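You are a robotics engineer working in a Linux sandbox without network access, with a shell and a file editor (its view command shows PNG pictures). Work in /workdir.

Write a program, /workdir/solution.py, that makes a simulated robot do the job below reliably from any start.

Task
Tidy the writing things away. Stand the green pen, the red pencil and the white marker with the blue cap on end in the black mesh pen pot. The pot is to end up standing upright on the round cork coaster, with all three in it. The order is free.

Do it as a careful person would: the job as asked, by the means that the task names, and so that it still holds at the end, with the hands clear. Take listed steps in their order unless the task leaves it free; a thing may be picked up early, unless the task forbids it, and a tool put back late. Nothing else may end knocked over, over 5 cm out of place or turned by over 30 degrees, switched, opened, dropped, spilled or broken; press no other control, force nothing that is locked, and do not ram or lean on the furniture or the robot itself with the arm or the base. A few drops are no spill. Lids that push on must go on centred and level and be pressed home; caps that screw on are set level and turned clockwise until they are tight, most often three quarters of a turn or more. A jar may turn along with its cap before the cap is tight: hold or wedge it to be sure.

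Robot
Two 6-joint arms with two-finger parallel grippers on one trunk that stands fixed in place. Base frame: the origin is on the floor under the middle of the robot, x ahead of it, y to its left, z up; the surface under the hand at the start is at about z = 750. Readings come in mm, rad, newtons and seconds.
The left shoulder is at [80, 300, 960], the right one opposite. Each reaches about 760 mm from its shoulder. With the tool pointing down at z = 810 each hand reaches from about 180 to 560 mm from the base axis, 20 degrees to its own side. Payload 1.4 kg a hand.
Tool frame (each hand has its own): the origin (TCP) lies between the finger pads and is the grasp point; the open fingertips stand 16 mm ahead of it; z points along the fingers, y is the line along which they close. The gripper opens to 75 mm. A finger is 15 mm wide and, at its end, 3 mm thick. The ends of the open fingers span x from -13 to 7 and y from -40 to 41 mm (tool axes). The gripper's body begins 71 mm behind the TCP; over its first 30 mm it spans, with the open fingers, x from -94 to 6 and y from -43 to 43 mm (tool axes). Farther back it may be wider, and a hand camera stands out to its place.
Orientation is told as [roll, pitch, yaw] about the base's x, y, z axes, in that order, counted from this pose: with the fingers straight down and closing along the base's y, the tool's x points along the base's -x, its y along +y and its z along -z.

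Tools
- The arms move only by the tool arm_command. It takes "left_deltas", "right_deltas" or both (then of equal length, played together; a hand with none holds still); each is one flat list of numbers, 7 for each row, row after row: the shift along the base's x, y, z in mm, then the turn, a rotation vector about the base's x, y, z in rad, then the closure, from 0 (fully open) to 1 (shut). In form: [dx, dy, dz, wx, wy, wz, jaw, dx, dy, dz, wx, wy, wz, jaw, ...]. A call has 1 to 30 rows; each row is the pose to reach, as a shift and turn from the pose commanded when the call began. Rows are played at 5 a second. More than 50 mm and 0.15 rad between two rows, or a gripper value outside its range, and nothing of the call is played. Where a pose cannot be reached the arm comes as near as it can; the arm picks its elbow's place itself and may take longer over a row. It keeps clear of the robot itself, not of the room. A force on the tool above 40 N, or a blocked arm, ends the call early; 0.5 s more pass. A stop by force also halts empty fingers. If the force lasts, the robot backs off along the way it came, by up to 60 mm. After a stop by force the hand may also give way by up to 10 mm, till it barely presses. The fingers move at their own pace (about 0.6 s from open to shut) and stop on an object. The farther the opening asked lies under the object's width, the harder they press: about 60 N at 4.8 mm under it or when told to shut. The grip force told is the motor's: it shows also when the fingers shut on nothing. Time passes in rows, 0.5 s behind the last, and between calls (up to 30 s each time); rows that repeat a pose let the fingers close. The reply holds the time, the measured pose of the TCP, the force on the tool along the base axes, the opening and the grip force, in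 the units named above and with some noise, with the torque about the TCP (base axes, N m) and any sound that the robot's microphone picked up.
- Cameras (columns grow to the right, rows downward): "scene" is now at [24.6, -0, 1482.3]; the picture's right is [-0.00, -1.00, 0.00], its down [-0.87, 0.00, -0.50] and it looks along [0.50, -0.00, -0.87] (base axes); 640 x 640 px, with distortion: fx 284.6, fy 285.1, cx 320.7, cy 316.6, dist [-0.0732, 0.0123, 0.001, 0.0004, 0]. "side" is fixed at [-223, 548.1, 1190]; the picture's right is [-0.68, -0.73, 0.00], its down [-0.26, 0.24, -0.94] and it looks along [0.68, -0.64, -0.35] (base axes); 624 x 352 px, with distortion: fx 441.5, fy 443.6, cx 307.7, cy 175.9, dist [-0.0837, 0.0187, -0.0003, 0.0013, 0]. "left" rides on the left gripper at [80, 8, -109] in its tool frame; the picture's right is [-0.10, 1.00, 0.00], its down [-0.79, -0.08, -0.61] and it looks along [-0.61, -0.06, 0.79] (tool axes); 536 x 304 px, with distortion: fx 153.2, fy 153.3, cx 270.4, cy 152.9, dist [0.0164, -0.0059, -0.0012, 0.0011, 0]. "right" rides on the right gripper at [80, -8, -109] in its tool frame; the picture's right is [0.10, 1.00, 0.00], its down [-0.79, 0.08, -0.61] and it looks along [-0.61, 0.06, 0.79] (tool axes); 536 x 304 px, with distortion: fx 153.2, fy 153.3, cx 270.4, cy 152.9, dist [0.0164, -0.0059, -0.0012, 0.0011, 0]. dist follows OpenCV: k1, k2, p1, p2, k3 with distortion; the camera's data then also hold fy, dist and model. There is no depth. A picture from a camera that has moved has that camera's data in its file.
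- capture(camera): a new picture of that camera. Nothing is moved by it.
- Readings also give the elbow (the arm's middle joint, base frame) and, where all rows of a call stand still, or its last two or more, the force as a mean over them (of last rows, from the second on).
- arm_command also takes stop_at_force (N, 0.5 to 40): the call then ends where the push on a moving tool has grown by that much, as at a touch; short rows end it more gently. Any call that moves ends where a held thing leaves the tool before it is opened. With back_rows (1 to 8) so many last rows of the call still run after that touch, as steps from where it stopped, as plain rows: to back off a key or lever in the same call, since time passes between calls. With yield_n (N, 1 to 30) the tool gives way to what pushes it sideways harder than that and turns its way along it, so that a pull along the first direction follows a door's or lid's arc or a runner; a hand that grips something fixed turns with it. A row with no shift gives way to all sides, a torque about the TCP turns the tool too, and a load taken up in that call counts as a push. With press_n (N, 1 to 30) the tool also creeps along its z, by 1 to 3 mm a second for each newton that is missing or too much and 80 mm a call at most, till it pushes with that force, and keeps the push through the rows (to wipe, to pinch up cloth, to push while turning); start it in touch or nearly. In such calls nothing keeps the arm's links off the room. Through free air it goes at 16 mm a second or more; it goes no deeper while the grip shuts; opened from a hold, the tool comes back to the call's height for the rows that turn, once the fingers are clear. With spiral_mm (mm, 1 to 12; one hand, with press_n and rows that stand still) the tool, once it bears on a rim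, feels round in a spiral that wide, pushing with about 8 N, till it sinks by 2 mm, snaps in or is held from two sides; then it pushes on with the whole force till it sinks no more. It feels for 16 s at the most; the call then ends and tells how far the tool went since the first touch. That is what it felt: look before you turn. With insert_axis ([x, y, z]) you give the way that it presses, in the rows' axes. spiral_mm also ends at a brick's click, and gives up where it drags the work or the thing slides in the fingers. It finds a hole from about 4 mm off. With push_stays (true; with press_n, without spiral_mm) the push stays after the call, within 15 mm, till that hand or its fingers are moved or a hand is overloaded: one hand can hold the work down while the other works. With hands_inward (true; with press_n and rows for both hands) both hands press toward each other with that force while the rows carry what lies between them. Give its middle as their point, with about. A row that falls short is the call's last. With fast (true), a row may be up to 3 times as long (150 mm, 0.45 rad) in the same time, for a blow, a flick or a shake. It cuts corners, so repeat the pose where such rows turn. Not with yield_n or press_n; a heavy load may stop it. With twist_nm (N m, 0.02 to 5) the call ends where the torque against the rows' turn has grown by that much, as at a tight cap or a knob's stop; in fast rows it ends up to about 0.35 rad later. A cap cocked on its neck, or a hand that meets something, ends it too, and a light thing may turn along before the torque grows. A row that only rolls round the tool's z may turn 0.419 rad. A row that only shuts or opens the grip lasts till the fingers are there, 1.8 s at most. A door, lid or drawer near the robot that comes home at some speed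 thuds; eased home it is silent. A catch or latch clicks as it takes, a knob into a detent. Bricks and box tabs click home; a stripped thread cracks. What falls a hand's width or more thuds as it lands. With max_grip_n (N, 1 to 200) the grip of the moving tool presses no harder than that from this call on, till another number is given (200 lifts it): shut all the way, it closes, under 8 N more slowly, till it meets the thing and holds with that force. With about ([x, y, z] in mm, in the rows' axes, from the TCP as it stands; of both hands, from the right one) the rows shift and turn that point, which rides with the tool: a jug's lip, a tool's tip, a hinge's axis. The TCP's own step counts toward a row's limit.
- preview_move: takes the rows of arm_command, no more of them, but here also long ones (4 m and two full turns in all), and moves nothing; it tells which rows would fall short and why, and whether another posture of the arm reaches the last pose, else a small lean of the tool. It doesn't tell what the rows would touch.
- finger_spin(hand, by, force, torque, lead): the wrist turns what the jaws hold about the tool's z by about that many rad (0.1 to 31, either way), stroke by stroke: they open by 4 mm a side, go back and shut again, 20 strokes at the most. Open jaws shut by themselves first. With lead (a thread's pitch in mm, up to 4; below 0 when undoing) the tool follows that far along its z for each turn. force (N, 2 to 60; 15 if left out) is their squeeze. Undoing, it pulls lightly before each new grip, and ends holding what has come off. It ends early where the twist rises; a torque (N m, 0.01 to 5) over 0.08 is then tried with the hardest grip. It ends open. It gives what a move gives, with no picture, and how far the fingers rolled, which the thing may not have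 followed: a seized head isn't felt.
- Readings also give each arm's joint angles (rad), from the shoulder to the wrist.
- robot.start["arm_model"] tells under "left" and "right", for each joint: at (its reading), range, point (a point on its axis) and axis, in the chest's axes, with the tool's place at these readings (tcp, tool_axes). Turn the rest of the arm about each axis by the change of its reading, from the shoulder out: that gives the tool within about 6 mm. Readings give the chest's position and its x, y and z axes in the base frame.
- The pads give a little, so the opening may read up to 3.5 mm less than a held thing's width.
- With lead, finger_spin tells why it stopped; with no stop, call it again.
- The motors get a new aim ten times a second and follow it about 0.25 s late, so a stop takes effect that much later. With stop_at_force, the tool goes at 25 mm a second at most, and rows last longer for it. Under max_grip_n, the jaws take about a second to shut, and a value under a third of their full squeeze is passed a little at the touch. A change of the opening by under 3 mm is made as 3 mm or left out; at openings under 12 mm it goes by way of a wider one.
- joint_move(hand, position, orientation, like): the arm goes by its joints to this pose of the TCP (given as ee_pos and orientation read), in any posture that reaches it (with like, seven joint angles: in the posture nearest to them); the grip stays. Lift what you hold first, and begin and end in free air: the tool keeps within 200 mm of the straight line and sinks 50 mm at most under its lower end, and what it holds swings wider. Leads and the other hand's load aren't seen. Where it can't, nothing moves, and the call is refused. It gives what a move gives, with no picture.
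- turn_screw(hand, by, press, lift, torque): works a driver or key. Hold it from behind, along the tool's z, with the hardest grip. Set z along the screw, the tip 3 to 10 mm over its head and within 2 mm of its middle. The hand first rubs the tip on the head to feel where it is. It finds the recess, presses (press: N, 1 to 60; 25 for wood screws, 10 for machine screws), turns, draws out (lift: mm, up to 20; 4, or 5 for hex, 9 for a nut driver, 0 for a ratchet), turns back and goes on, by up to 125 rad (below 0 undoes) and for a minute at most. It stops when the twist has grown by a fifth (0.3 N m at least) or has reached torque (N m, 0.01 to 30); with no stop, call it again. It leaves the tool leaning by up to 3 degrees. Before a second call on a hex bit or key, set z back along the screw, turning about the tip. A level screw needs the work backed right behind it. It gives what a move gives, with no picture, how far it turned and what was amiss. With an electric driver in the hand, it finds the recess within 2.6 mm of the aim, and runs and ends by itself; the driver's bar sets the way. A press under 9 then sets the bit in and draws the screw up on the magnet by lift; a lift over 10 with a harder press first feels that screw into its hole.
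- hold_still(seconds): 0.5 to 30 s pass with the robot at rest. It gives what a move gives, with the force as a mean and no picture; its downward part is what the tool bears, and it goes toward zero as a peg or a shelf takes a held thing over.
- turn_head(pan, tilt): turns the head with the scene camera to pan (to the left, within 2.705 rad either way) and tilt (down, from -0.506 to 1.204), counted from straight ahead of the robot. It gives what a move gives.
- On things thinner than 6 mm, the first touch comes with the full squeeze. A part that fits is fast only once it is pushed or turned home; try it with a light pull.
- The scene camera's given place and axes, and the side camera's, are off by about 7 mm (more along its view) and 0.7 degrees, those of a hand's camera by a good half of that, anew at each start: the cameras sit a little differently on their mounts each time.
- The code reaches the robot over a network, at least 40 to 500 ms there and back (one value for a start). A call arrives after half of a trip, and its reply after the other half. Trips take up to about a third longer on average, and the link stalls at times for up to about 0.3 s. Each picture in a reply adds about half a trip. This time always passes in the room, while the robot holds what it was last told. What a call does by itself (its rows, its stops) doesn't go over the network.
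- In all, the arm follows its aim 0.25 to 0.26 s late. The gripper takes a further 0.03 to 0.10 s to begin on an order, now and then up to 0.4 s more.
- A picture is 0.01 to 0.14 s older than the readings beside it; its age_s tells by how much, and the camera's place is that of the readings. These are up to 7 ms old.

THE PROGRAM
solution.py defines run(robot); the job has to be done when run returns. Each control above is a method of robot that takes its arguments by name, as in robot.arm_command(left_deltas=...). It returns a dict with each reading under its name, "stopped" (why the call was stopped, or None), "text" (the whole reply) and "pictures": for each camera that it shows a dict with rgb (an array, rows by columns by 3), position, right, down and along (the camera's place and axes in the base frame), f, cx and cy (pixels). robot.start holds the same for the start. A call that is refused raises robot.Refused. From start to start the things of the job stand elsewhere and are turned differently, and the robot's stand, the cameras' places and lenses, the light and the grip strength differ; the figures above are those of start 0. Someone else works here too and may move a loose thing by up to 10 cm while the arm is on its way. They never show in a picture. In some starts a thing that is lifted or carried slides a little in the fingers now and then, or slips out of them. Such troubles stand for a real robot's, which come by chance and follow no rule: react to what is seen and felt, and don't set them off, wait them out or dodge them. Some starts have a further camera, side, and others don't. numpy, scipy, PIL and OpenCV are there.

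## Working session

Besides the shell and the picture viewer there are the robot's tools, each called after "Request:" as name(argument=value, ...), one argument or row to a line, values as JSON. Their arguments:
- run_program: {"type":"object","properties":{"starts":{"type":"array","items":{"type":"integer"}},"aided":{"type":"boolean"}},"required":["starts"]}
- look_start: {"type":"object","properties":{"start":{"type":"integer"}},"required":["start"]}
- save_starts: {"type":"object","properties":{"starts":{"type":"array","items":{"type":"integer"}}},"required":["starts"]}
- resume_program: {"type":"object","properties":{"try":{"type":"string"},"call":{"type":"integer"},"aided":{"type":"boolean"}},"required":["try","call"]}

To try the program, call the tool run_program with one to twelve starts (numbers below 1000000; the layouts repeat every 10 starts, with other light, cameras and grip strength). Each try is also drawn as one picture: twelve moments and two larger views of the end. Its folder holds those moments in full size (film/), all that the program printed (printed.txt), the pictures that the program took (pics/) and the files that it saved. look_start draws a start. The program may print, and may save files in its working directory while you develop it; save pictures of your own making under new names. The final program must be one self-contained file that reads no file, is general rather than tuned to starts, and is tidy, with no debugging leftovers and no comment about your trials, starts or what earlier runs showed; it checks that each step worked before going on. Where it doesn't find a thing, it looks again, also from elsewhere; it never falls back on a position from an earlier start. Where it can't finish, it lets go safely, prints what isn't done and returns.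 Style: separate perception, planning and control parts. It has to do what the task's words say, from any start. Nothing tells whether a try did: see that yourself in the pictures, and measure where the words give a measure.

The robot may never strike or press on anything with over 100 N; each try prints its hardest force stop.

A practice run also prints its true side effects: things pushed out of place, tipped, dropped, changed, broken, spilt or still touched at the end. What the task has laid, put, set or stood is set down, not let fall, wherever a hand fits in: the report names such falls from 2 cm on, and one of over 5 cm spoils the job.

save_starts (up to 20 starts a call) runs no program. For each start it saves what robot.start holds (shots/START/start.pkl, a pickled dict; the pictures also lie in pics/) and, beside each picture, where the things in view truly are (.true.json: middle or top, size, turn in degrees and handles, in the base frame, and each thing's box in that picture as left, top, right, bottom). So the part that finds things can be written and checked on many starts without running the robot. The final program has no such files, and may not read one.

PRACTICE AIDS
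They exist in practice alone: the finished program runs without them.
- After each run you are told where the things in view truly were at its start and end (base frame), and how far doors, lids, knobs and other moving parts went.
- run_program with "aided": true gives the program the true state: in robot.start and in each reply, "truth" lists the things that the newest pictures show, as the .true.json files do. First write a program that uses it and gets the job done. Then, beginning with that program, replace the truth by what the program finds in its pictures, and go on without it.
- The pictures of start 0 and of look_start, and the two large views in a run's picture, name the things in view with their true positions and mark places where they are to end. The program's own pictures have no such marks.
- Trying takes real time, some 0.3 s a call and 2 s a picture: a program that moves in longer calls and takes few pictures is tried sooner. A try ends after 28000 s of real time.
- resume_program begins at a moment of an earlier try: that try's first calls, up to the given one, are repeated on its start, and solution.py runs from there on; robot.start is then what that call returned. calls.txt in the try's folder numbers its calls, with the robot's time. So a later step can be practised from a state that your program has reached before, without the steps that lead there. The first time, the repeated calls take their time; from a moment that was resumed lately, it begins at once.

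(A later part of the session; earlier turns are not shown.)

```bash
cd /workdir && ls && wc -l src/*.py solution.py && cat src/a_base.py src/h_job.py
```

```text
dev
pics
runs
shots
solution.py
src
start0
   233 src/a_base.py
   170 src/a_model.py
   149 src/b_view.py
   176 src/c_desk.py
   307 src/d_things.py
    75 src/e_calib.py
   394 src/f_plan.py
   203 src/g_control.py
   387 src/h_job.py
  2159 solution.py
  4253 total
"""Stand a pen, a pencil and a marker in the mesh pot, and the pot on the coaster.

Parts: geometry, the things of the job, perception (pictures to places), planning
(places to paths), control (paths to calls) and the job.  Units: mm, rad, newtons.

The head camera's picture of the desk defines the frame in which everything is found
and planned.  Each hand picture is matched against it, which tells where that hand
really is, whatever its motors read.
"""
import itertools
from dataclasses import dataclass, field, replace
from functools import cached_property, lru_cache

import cv2
import numpy as np
from scipy import ndimage
from scipy.spatial import cKDTree
from scipy.spatial.distance import cdist
from scipy.spatial.transform import Rotation

# ======================================================================
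# Geometry
# ======================================================================

UP = np.array([0.0, 0.0, 1.0])
TOOL_DOWN = np.diag([-1.0, 1.0, -1.0])
OCTAHEDRON = np.concatenate([np.eye(3), -np.eye(3)])
HANDS = ("left", "right")


def norm(v):
    return np.sqrt(np.sum(np.square(v), axis=-1))


def unit(v):
    v = np.asarray(v, float)
    return v / np.maximum(norm(v), 1e-9)[..., None]


def turn(vector):
    return Rotation.from_rotvec(vector).as_matrix()


def rotvec(matrix):
    return Rotation.from_matrix(matrix).as_rotvec()


def wrapped(angle):
    return (angle + np.pi) % (2 * np.pi) - np.pi


def heading(angle):
    """Level unit vectors at these angles from the base's x."""
    angle = np.asarray(angle, float)
    return np.stack([np.cos(angle), np.sin(angle), np.zeros_like(angle)], -1)


def bearing(v):
    return np.arctan2(v[..., 1], v[..., 0])


def at_height(points, z):
    points = np.asarray(points, float)
    return np.concatenate([points[..., :2], np.zeros_like(points[..., :1]) + np.asarray(z)[..., None]], -1)


def ramp(x, low, high):
    return np.clip((x - low) / (high - low), 0, 1)


def all_pairings(*values):
    """Every combination of the given lists, as one flat array for each list."""
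    return [grid.ravel() for grid in np.meshgrid(*values, indexing="ij")]


def circle(radius, count):
    return radius * heading(np.arange(count) * 2 * np.pi / count)


def frame(first, toward):
    """Right-handed axes (columns): the first as given, the second as near to toward as it can be."""
    first, toward = np.broadcast_arrays(first, toward)
    third = unit(np.cross(first, toward))
    return np.stack([first, np.cross(third, first), third], -1)


def spheres(centres, radius):
    """Rows of x, y, z and radius."""
    centres = np.reshape(centres, (-1, 3))
    return np.column_stack([centres, np.full(len(centres), radius)])


def carried(pose, balls):
    return np.column_stack([pose.apply(balls[:, :3]), balls[:, 3]])


def segment_distance(points, start, end):
    along = end - start
    share = np.clip(np.sum((points - start) * along, -1) / np.sum(along * along, -1), 0, 1)
    return norm(points - start - share[..., None] * along)


def climb(score, seeds, sigma, rounds=9, keep=10, brood=14):
    """The best parameters that a narrowing random search finds from the seeds, and their score."""
    random = np.random.default_rng(1)
    params = np.asarray(seeds, float)
    for k in range(rounds):
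        best = params[np.argsort(-score(params))[:keep]]
        offspring = np.repeat(best, brood, 0)
        params = np.concatenate([best, offspring + random.normal(size=offspring.shape) * sigma * 0.72 ** k])
    values = score(params)
    return params[np.argmax(values)], float(values.max())


@dataclass(frozen=True)
class Pose:
    """A place p and axes R (columns), or stacks of them."""
    p: np.ndarray
    R: np.ndarray

    def __matmul__(self, other):
        return Pose(self.p + self.R @ other.p, self.R @ other.R)

    def __getitem__(self, index):
        return Pose(self.p[index], self.R[index])

    def inverse(self):
        return Pose(-self.R.T @ self.p, self.R.T)

    def apply(self, points):
        points = np.asarray(points, float)
        return points @ np.swapaxes(self.R, -1, -2) + (self.p[..., None, :] if points.ndim > 1 else self.p)

    def shifted(self, shift):
        return Pose(self.p + shift, self.R)

    def nudged(self, step):
        """Shifted by step[:3] and turned about its own place by step[3:], in the base's axes."""
        return Pose(self.p + step[:3], turn(step[3:]) @ self.R)

    def step_to(self, other):
        return np.concatenate([other.p - self.p, rotvec(other.R @ self.R.T)])


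# ======================================================================
# The things of the job
# ======================================================================

DESK_Z = 750.0
POT_RADIUS, POT_INSIDE, POT_HEIGHT, POT_FLOOR = 40.0, 36.5, 98.0, 3.0
COASTER_RADIUS, COASTER_HEIGHT = 50.0, 6.0


@dataclass(frozen=True)
class Kind:
    """A writing thing.  Bands are (colour, from, to, radius, weight), counted from its back end."""
    name: str
    length: float
    radius: float
    bands: tuple
    grips: tuple


MARKER = Kind("marker", 135, 9.0, (("blue", 0, 8, 7.5, 1.5), ("white", 8, 87, 8.3, 0.6),
                                   ("blue", 89, 135, 9.0, 1.5)), (16, 119))
PEN = Kind("pen", 142, 5.0, (("green", 9.5, 57.5, 4.8, 1.2), ("green", 61, 90.5, 4.8, 1.2),
                             ("dark", 90.5, 122.5, 4.8, 0.5)), (22, 116))
PENCIL = Kind("pencil", 172, 4.0, (("red", 24.5, 160, 3.8, 0.7), ("reddish", 0, 160, 3.8, 0.7),
                                   ("pink", 0, 10.5, 3.8, 1.2), ("white", 10.5, 24.5, 3.8, 1.2)), (36, 140))
KINDS = (MARKER, PEN, PENCIL)


@dataclass(frozen=True)
class Rod:
    """A writing thing in place: its back end and the direction toward its front end."""
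    kind: Kind
    back: np.ndarray
    axis: np.ndarray

    def at(self, s):
        return self.back + np.multiply.outer(s, self.axis)

    @property
    def ends(self):
        return self.at([0.0, self.kind.length])

    @property
    def middle(self):
        return self.at(self.kind.length / 2)

    @property
    def spheres(self):
        radius = self.kind.radius
        return spheres(self.at(np.linspace(radius / 2, self.kind.length - radius / 2, 20)), radius)

    def moved(self, pose):
        return Rod(self.kind, pose.apply(self.back), pose.R @ self.axis)


def pot_spheres(pot):
    levels = np.array([POT_HEIGHT - 2, 80, 60, 35, 2])
    return spheres(pot + circle(POT_RADIUS - 2, 28) + levels[:, None, None] * UP, 2.5)


@dataclass
class Scene:
    """What is known of the desk.  The pot is given by the middle of its underside, the coaster by that of its top."""
    pot: np.ndarray = None
    coaster: np.ndarray = None
    lying: dict = field(default_factory=dict)
    potted: dict = field(default_factory=dict)
    coaster_presumed: bool = False

    def off_centre(self):
        return norm(self.pot[:2] - self.coaster[:2])

    def ground(self, places):
        """The level at which the pot would stand at these places."""
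        if self.coaster is None:
            return np.full(np.shape(places)[:-1], DESK_Z)
        return DESK_Z + COASTER_HEIGHT * ramp(norm(places[..., :2] - self.coaster[:2]), 92, 48)

    def filled_pot(self):
        return np.concatenate([pot_spheres(self.pot)] + [rod.spheres for rod in self.potted.values()])

    def obstacles(self, without=()):
        """The things as spheres, but for the rods or the "pot" named."""
        parts = [np.empty((0, 4))] + [rod.spheres for kind, rod in self.lying.items() if kind not in without]
        if self.coaster is not None:
            parts.append(spheres(self.coaster - 3 * UP + np.r_[circle(47, 28), circle(25, 8)], 3))
        if self.pot is not None and "pot" not in without:
            parts.append(self.filled_pot())
        return np.concatenate(parts)


# ======================================================================
# The job
# ======================================================================

class Job:
    """Surveys the desk, does the next thing that is wanting, and surveys again."""

    MOST_STEPS = 18
    ROD_GRIP_N, POT_GRIP_N = 30, 30
    CENTRED, ON_COASTER = 5.0, 9.0

    def __init__(self, robot):
        self.robot = robot
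        self.arms = {hand: Arm(robot, hand) for hand in HANDS}
        self.eyes = Eyes(robot, self.arms)
        self.scene = Scene()
        self.failed = []
        self.carries = 0

    # ---- moving about

    def other(self, arm):
        return next(other for other in self.arms.values() if other is not arm)

    def space(self, arm, without=(), keep_off=None):
        """The free space of an arm, with the other where it is and, if given, where it is to go."""
        other = self.other(arm).spheres
        other = other if keep_off is None else np.concatenate([other, keep_off])
        return Space(arm.kin, self.eyes.desk, self.scene.obstacles(without), other)

    def travel(self, arm, posture, width=None):
        """Takes a free route to the posture; empty fingers go to the given opening on the way."""
        width = arm.width if width is None else width
        path = self.space(arm).route(arm.posture, posture, max(width, arm.width), arm.load)
        if path is None:
            raise Setback(f"no free route for the {arm.hand} arm")
        if arm.held is None:
            arm.opening = width
        arm.follow(path, BRISK if arm.held is None else LADEN)

    def park(self, arm):
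        pose = parking_pose(arm.hand)
        if arm.miss(pose) > 25:
            self.travel(arm, arm.kin.solve(pose)[0])
        if arm.opening < OPEN:
            arm.open(OPEN)

    def watch(self, arm, targets, worker_postures=(), distance=250.0):
        """Brings a hand's camera to where it sees the targets and is clear of the other arm's postures."""
        worker = self.other(arm)
        covers = [worker.kin.spheres(q, 30) for q in worker_postures] or [worker.spheres]
        space = self.space(arm, keep_off=np.concatenate(covers))
        for posture in plan_lookout(space, arm.model.mount, arm.half_field, targets, covers[-1], arm.posture, distance)[:3]:
            if self.space(arm).route(arm.posture, posture, OPEN) is not None:
                self.travel(arm, posture, OPEN)
                return True
        return False

    # ---- looking

    def survey(self):
        """Reads the whole desk with the arms out of the way; looks from elsewhere for what is missing."""
        for arm in self.arms.values():
            self.park(arm)
        views = self.eyes.survey(self.scene.coaster)
        self.scene = read_scene(views, self.eyes.desk, self.scene)
        for arm, targets in self.search_places():
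            if not self.missing() and not self.scene.coaster_presumed:
                break
            if self.watch(arm, targets):
                views += self.eyes.look(arm)[:-1]
                self.scene = read_scene(views, self.eyes.desk, self.scene)
                self.park(arm)

    def search_places(self):
        desk = self.eyes.desk
        if self.scene.pot is not None:
            for arm in self.arms.values():
                yield arm, pot_outline(self.scene.pot)
        middle = desk_places(desk).mean(0)
        for sideways in (130, -130, 330, -330):
            place = middle + sideways * np.cross(UP, desk.inward)
            yield self.arms["left" if place[1] > 0 else "right"], places_around(place, 70, 70)

    def missing(self):
        scene = self.scene
        found = {"pot": scene.pot is not None, "coaster": scene.coaster is not None}
        found.update({kind.name: kind in scene.lying or kind in scene.potted for kind in KINDS})
        return [name for name in found if not found[name]]

    def wanting(self):
        """What is not done, in words."""
        wanting = [f"the {name} was not found" for name in self.missing()]
        wanting += [f"the {kind.name} is not in the pot" for kind in self.scene.lying]
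        if self.scene.pot is not None and self.scene.coaster is not None:
            if self.scene.off_centre() > (self.CENTRED if self.carries < 3 else self.ON_COASTER):
                wanting.append("the pot is not on the middle of the coaster")
        return wanting

    def follow_pot(self, views):
        """Finds the pot and what stands in it again; tells how far it is from where it was."""
        scene, before = self.scene, self.scene.pot
        pot = find_pot(views, places_around(before, 150, 4), scene.ground)
        if pot is None:
            raise Setback("the pot is not to be seen")
        scene.pot = pot
        for kind, rod in scene.potted.items():
            rod = replace(rod, back=rod.back + pot - before)
            found = find_potted(views, kind, pot, rod)
            scene.potted[kind] = found.rod if found else rod
        return norm(pot - before)

    def follow_rod(self, views, kind, tolerance):
        """Finds a lying rod again, which has to be about where it was."""
        before = self.scene.lying[kind]
        found = find_lying(views, kind, lambda points: within_reach(self.eyes.desk, points), before)
        if found is None:
            raise Setback(f"the {kind.name} is not to be seen")
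        self.scene.lying[kind] = found.rod
        if norm(found.rod.ends - before.ends).max() > tolerance:
            raise Setback(f"the {kind.name} is not where it was")
        return found.rod

    # ---- rods

    def pick(self, arm, grasp):
        kind = grasp.held.kind
        self.failed.append(grasp)
        above = hovering(arm.kin, grasp.pose(self.scene.lying[kind]))
        self.travel(arm, arm.kin.solve(above)[0], grasp.width)
        views = self.eyes.look(arm)
        rod = self.follow_rod(views, kind, 25)
        if pick_merit(self.space(arm, [kind]), grasp, rod) is None:
            raise Setback(f"the fingers do not fit round the {kind.name}")
        try:
            arm.slide(skimming(grasp.pose(rod), kind))
            view = self.eyes.hand(arm)
            if view:
                rod = self.follow_rod([view], kind, 12)
            arm.slide(grasp.pose(rod).shifted(4 * UP), tolerance=3.0)
            arm.touch_down()
            arm.grip(self.ROD_GRIP_N)
            arm.held = rod.moved(arm.pose.inverse())
            arm.held = replace(grasp.held, back=grasp.held.back + (arm.held.back - grasp.held.back) @ grasp.held.axis * grasp.held.axis)
            self.check_grip(arm)
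        except Setback:
            arm.open(grasp.width)
            arm.slide(hovering(arm.kin, arm.pose))
            raise
        del self.scene.lying[kind]
        arm.slide(hovering(arm.kin, arm.pose, 40))
        self.check_grip(arm)

    @staticmethod
    def grips_rod(arm):
        return arm.held is not None and -4.5 < arm.width - 2 * arm.held.kind.radius < 4

    def check_grip(self, arm):
        if not self.grips_rod(arm):
            raise Setback(f"the {arm.held.kind.name} is not in the fingers")

    def measure_held(self, arm, views):
        """Finds how the rod sits in the fingers now; tells whether it was seen."""
        found = find_held(views, arm.pose, arm.held, self.scene.pot)
        if found:
            arm.held = found.rod.moved(arm.pose.inverse())
        return found is not None

    def watch_insertion(self, arm, held, insertion, also=()):
        postures = [arm.kin.solve(pose)[0] for pose in (*also, insertion.away, insertion.seated, insertion.hover)]
        targets = np.concatenate([pot_outline(self.scene.pot), held.moved(insertion.hover).spheres[::2, :3]])
        self.watch(self.other(arm), targets, postures)

    def insert(self, arm, insertion):
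        """Stands the held rod in the pot, with the other hand's camera looking on."""
        kind, onlooker = arm.held.kind, self.other(arm)
        for _ in range(6):
            self.travel(arm, arm.kin.solve(insertion.hover)[0])
            self.check_grip(arm)
            views = self.eyes.look(onlooker)
            pot_moved = self.follow_pot(views) > 30
            if not self.measure_held(arm, views):
                raise Setback(f"the {kind.name} is not to be seen in the fingers")
            if pot_moved:
                self.park(onlooker)
            insertion = plan_insertion(self.space(arm), self.scene, arm.held, insertion)
            if insertion is None:
                raise Setback(f"the {kind.name} cannot go into the pot as it is held")
            if pot_moved:
                self.watch_insertion(arm, arm.held, insertion)
            elif arm.miss(insertion.hover) < 22 and self.lower(arm, insertion):
                return
        raise Setback(f"the {kind.name} could not be brought over the pot")

    def lower(self, arm, insertion):
        """Lowers the rod and lets it go on the pot's floor; if it does not get there, draws it out again."""
        up = unit(insertion.hover.p - insertion.seated.p)
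        arm.slide(insertion.hover, tolerance=3.5)
        seated = False
        try:
            arm.slide(insertion.seated.shifted(9 * up))
            self.check_grip(arm)
            views = self.eyes.look(self.other(arm))
            self.follow_pot(views)
            self.measure_held(arm, views)
            foot = min(arm.held.moved(arm.pose).ends - self.scene.pot, key=lambda end: end[2])
            if norm(foot[:2]) < POT_INSIDE + 3 and foot[2] < 30:
                arm.touch_down(-up)
                seated = True
        finally:
            if seated or not self.grips_rod(arm):
                self.scene.potted[arm.held.kind] = arm.held.moved(arm.pose)
                arm.open(release_width(arm.held.kind))
                arm.slide(arm.pose.shifted(insertion.away.p - insertion.seated.p))
            else:
                arm.slide(insertion.hover)
        return seated

    def lay(self, arm, near):
        """Lays the held rod on a free part of the desk."""
        self.park(self.other(arm))
        held = arm.held
        pose = plan_laying(self.space(arm), held, near)
        if pose is None:
            raise Setback(f"no free place to lay the {held.kind.name}")
        self.travel(arm, arm.kin.solve(hovering(arm.kin, pose, 40))[0])
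        self.eyes.hand(arm)
        arm.slide(pose.shifted(6 * UP))
        arm.touch_down()
        arm.open(release_width(held.kind))
        arm.slide(hovering(arm.kin, arm.pose))

    def pot_rod(self, grasp, insertion):
        arm = self.arms[grasp.hand]
        at_rod = grasp.pose(self.scene.lying[grasp.held.kind])
        self.watch_insertion(arm, grasp.held, insertion, (at_rod, hovering(arm.kin, at_rod)))
        self.pick(arm, grasp)
        self.insert(arm, insertion)

    def shift_rod(self, grasp):
        arm = self.arms[grasp.hand]
        self.pick(arm, grasp)
        self.lay(arm, self.scene.pot)

    # ---- the pot

    def plan_carrying(self, goal, hands=HANDS, like=None):
        arms = [self.arms[hand] for hand in hands]
        plans = [plan_carry(arm.hand, self.space(arm), self.space(arm, ["pot"]), self.scene, goal, like) for arm in arms]
        return max(filter(None, plans), key=lambda plan: plan.merit, default=None)

    def take_pot(self, arm, carry):
        """Brings the fingers down on either side of the pot's wall and shuts them."""
        for _ in range(4):
            above = backed(carry.pose(self.scene.pot), RIM_APPROACH)
            self.travel(arm, arm.kin.solve(above)[0], RIM_WIDTH)
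            if self.follow_pot(self.eyes.look(arm, self.other(arm))) > 30:
                raise Setback("the pot is not where it was")
            carry = self.plan_carrying(carry.goal, [arm.hand], carry)
            if carry is None:
                raise Setback("no free place on the pot's rim")
            if arm.miss(backed(carry.pose(self.scene.pot), RIM_APPROACH)) < 22:
                break
        else:
            raise Setback("the hand could not be brought over the pot's rim")
        try:
            arm.slide(backed(carry.pose(self.scene.pot), 42))
            if self.follow_pot(self.eyes.look(arm, self.other(arm))) > 8:
                raise Setback("the pot is not where it was")
            arm.slide(backed(carry.pose(self.scene.pot), 40), tolerance=2.5)
            arm.slide(carry.pose(self.scene.pot), tolerance=3.0)
            arm.grip(self.POT_GRIP_N)
            if not self.grips_pot(arm):
                raise Setback("the fingers have not shut on the pot's wall alone")
        except Setback:
            self.leave_pot(arm)
            raise
        return carry

    def leave_pot(self, arm):
        arm.open(RIM_WIDTH - 6)
        arm.slide(backed(arm.pose, RIM_APPROACH))

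    def carry_pot(self, carry, onto_coaster):
        """Carries the pot low over the desk and sets it down at the carry's goal."""
        arm, scene = self.arms[carry.hand], self.scene
        poses = [backed(carry.pose(place, share), back) for place, share in ((scene.pot, 0), (carry.goal, 1))
                 for back in (RIM_APPROACH, 0)]
        targets = np.concatenate([pot_outline(carry.goal), pot_outline(scene.pot)[::2]])
        self.watch(self.other(arm), targets, [arm.kin.solve(pose)[0] for pose in poses], 290.0)
        carry = self.take_pot(arm, carry)
        self.carries += onto_coaster
        start, goal = scene.pot, carry.goal
        underside = arm.pose.inverse().apply(start)
        try:
            arm.slide(arm.pose.shifted(POT_LIFT * UP), tolerance=6.0)
            for _ in range(8):
                views = self.eyes.look(arm, self.other(arm))
                found = find_carried_pot(views, arm.pose.apply(underside))
                if found is None or found[2] < scene.ground(found) + 2:
                    raise Setback("the pot does not hang in the fingers")
                pot, underside = found[:3], arm.pose.inverse().apply(found[:3])
                if onto_coaster:
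                    seen = find_coaster(views, places_around(goal, 130, 3), pot)
                    goal = scene.coaster = goal if seen is None else seen
                to_go = norm((goal - pot)[:2])
                if to_go < 2.5:
                    break
                level = DESK_Z + POT_LIFT + POT_RADIUS * norm(found[3:])
                aim = at_height(goal + unit(pot - goal) * (105 if to_go > 140 else 0), level)
                share = float(np.clip(1 - norm((goal - aim)[:2]) / max(norm((goal - start)[:2]), 1), 0, 1))
                R = carry.pose(aim, share).R
                arm.slide(Pose(aim - R @ underside, R), tolerance=2.0 if to_go < 20 else None)
        finally:
            pot = arm.pose.apply(underside)
            self.move_pot_to(at_height(pot, scene.ground(pot)))
            self.set_down(arm, pot[2] - scene.pot[2])

    def set_down(self, arm, height):
        try:
            if self.grips_pot(arm):
                arm.slide(arm.pose.shifted(-max(height - 5, 0) * UP))
                arm.touch_down()
        finally:
            self.leave_pot(arm)

    @staticmethod
    def grips_pot(arm):
        return 1.0 < arm.width < 7.5

    def move_pot_to(self, place):
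        scene = self.scene
        scene.potted = {kind: replace(rod, back=rod.back + place - scene.pot) for kind, rod in scene.potted.items()}
        scene.pot = place

    # ---- the whole

    def next_step(self):
        """Does the first thing that can be done; False if there is none."""
        scene = self.scene
        if scene.pot is None:
            return False
        spaces = {kind: {hand: self.space(arm, [kind]) for hand, arm in self.arms.items()} for kind in scene.lying}
        for kind, rod in scene.lying.items():
            plan = plan_potting(spaces[kind], scene, rod, self.failed)
            if plan:
                self.pot_rod(*plan)
                return True
        for kind, rod in scene.lying.items():
            grasps = ranked_grasps(spaces[kind], rod, np.linspace(*kind.grips, 5), self.failed)
            if grasps:
                self.shift_rod(grasps[0][1])
                return True
        if scene.coaster is None or scene.off_centre() < self.CENTRED:
            return False
        carry = self.plan_carrying(scene.coaster)
        if carry:
            self.carry_pot(carry, True)
        return carry is not None

    def free_hands(self):
        """Lays down what a hand still holds, and gets the hands off the desk."""
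        for arm in self.arms.values():
            if self.grips_rod(arm):
                self.lay(arm, self.scene.pot)
            elif arm.held is not None:
                arm.open(release_width(arm.held.kind))

    def tidy(self):
        self.robot.turn_head(pan=0.0, tilt=1.05)
        self.eyes.survey()
        for _ in range(self.MOST_STEPS):
            try:
                self.free_hands()
                self.survey()
                if not self.wanting() or not self.next_step():
                    break
            except Setback as setback:
                print(f"Trying again: {setback}")
        return self.wanting()


def run(robot):
    wanting = Job(robot).tidy()
    print("Not done: " + "; ".join(wanting) if wanting else "Done: all three stand in the pot, and the pot on the coaster.")
```

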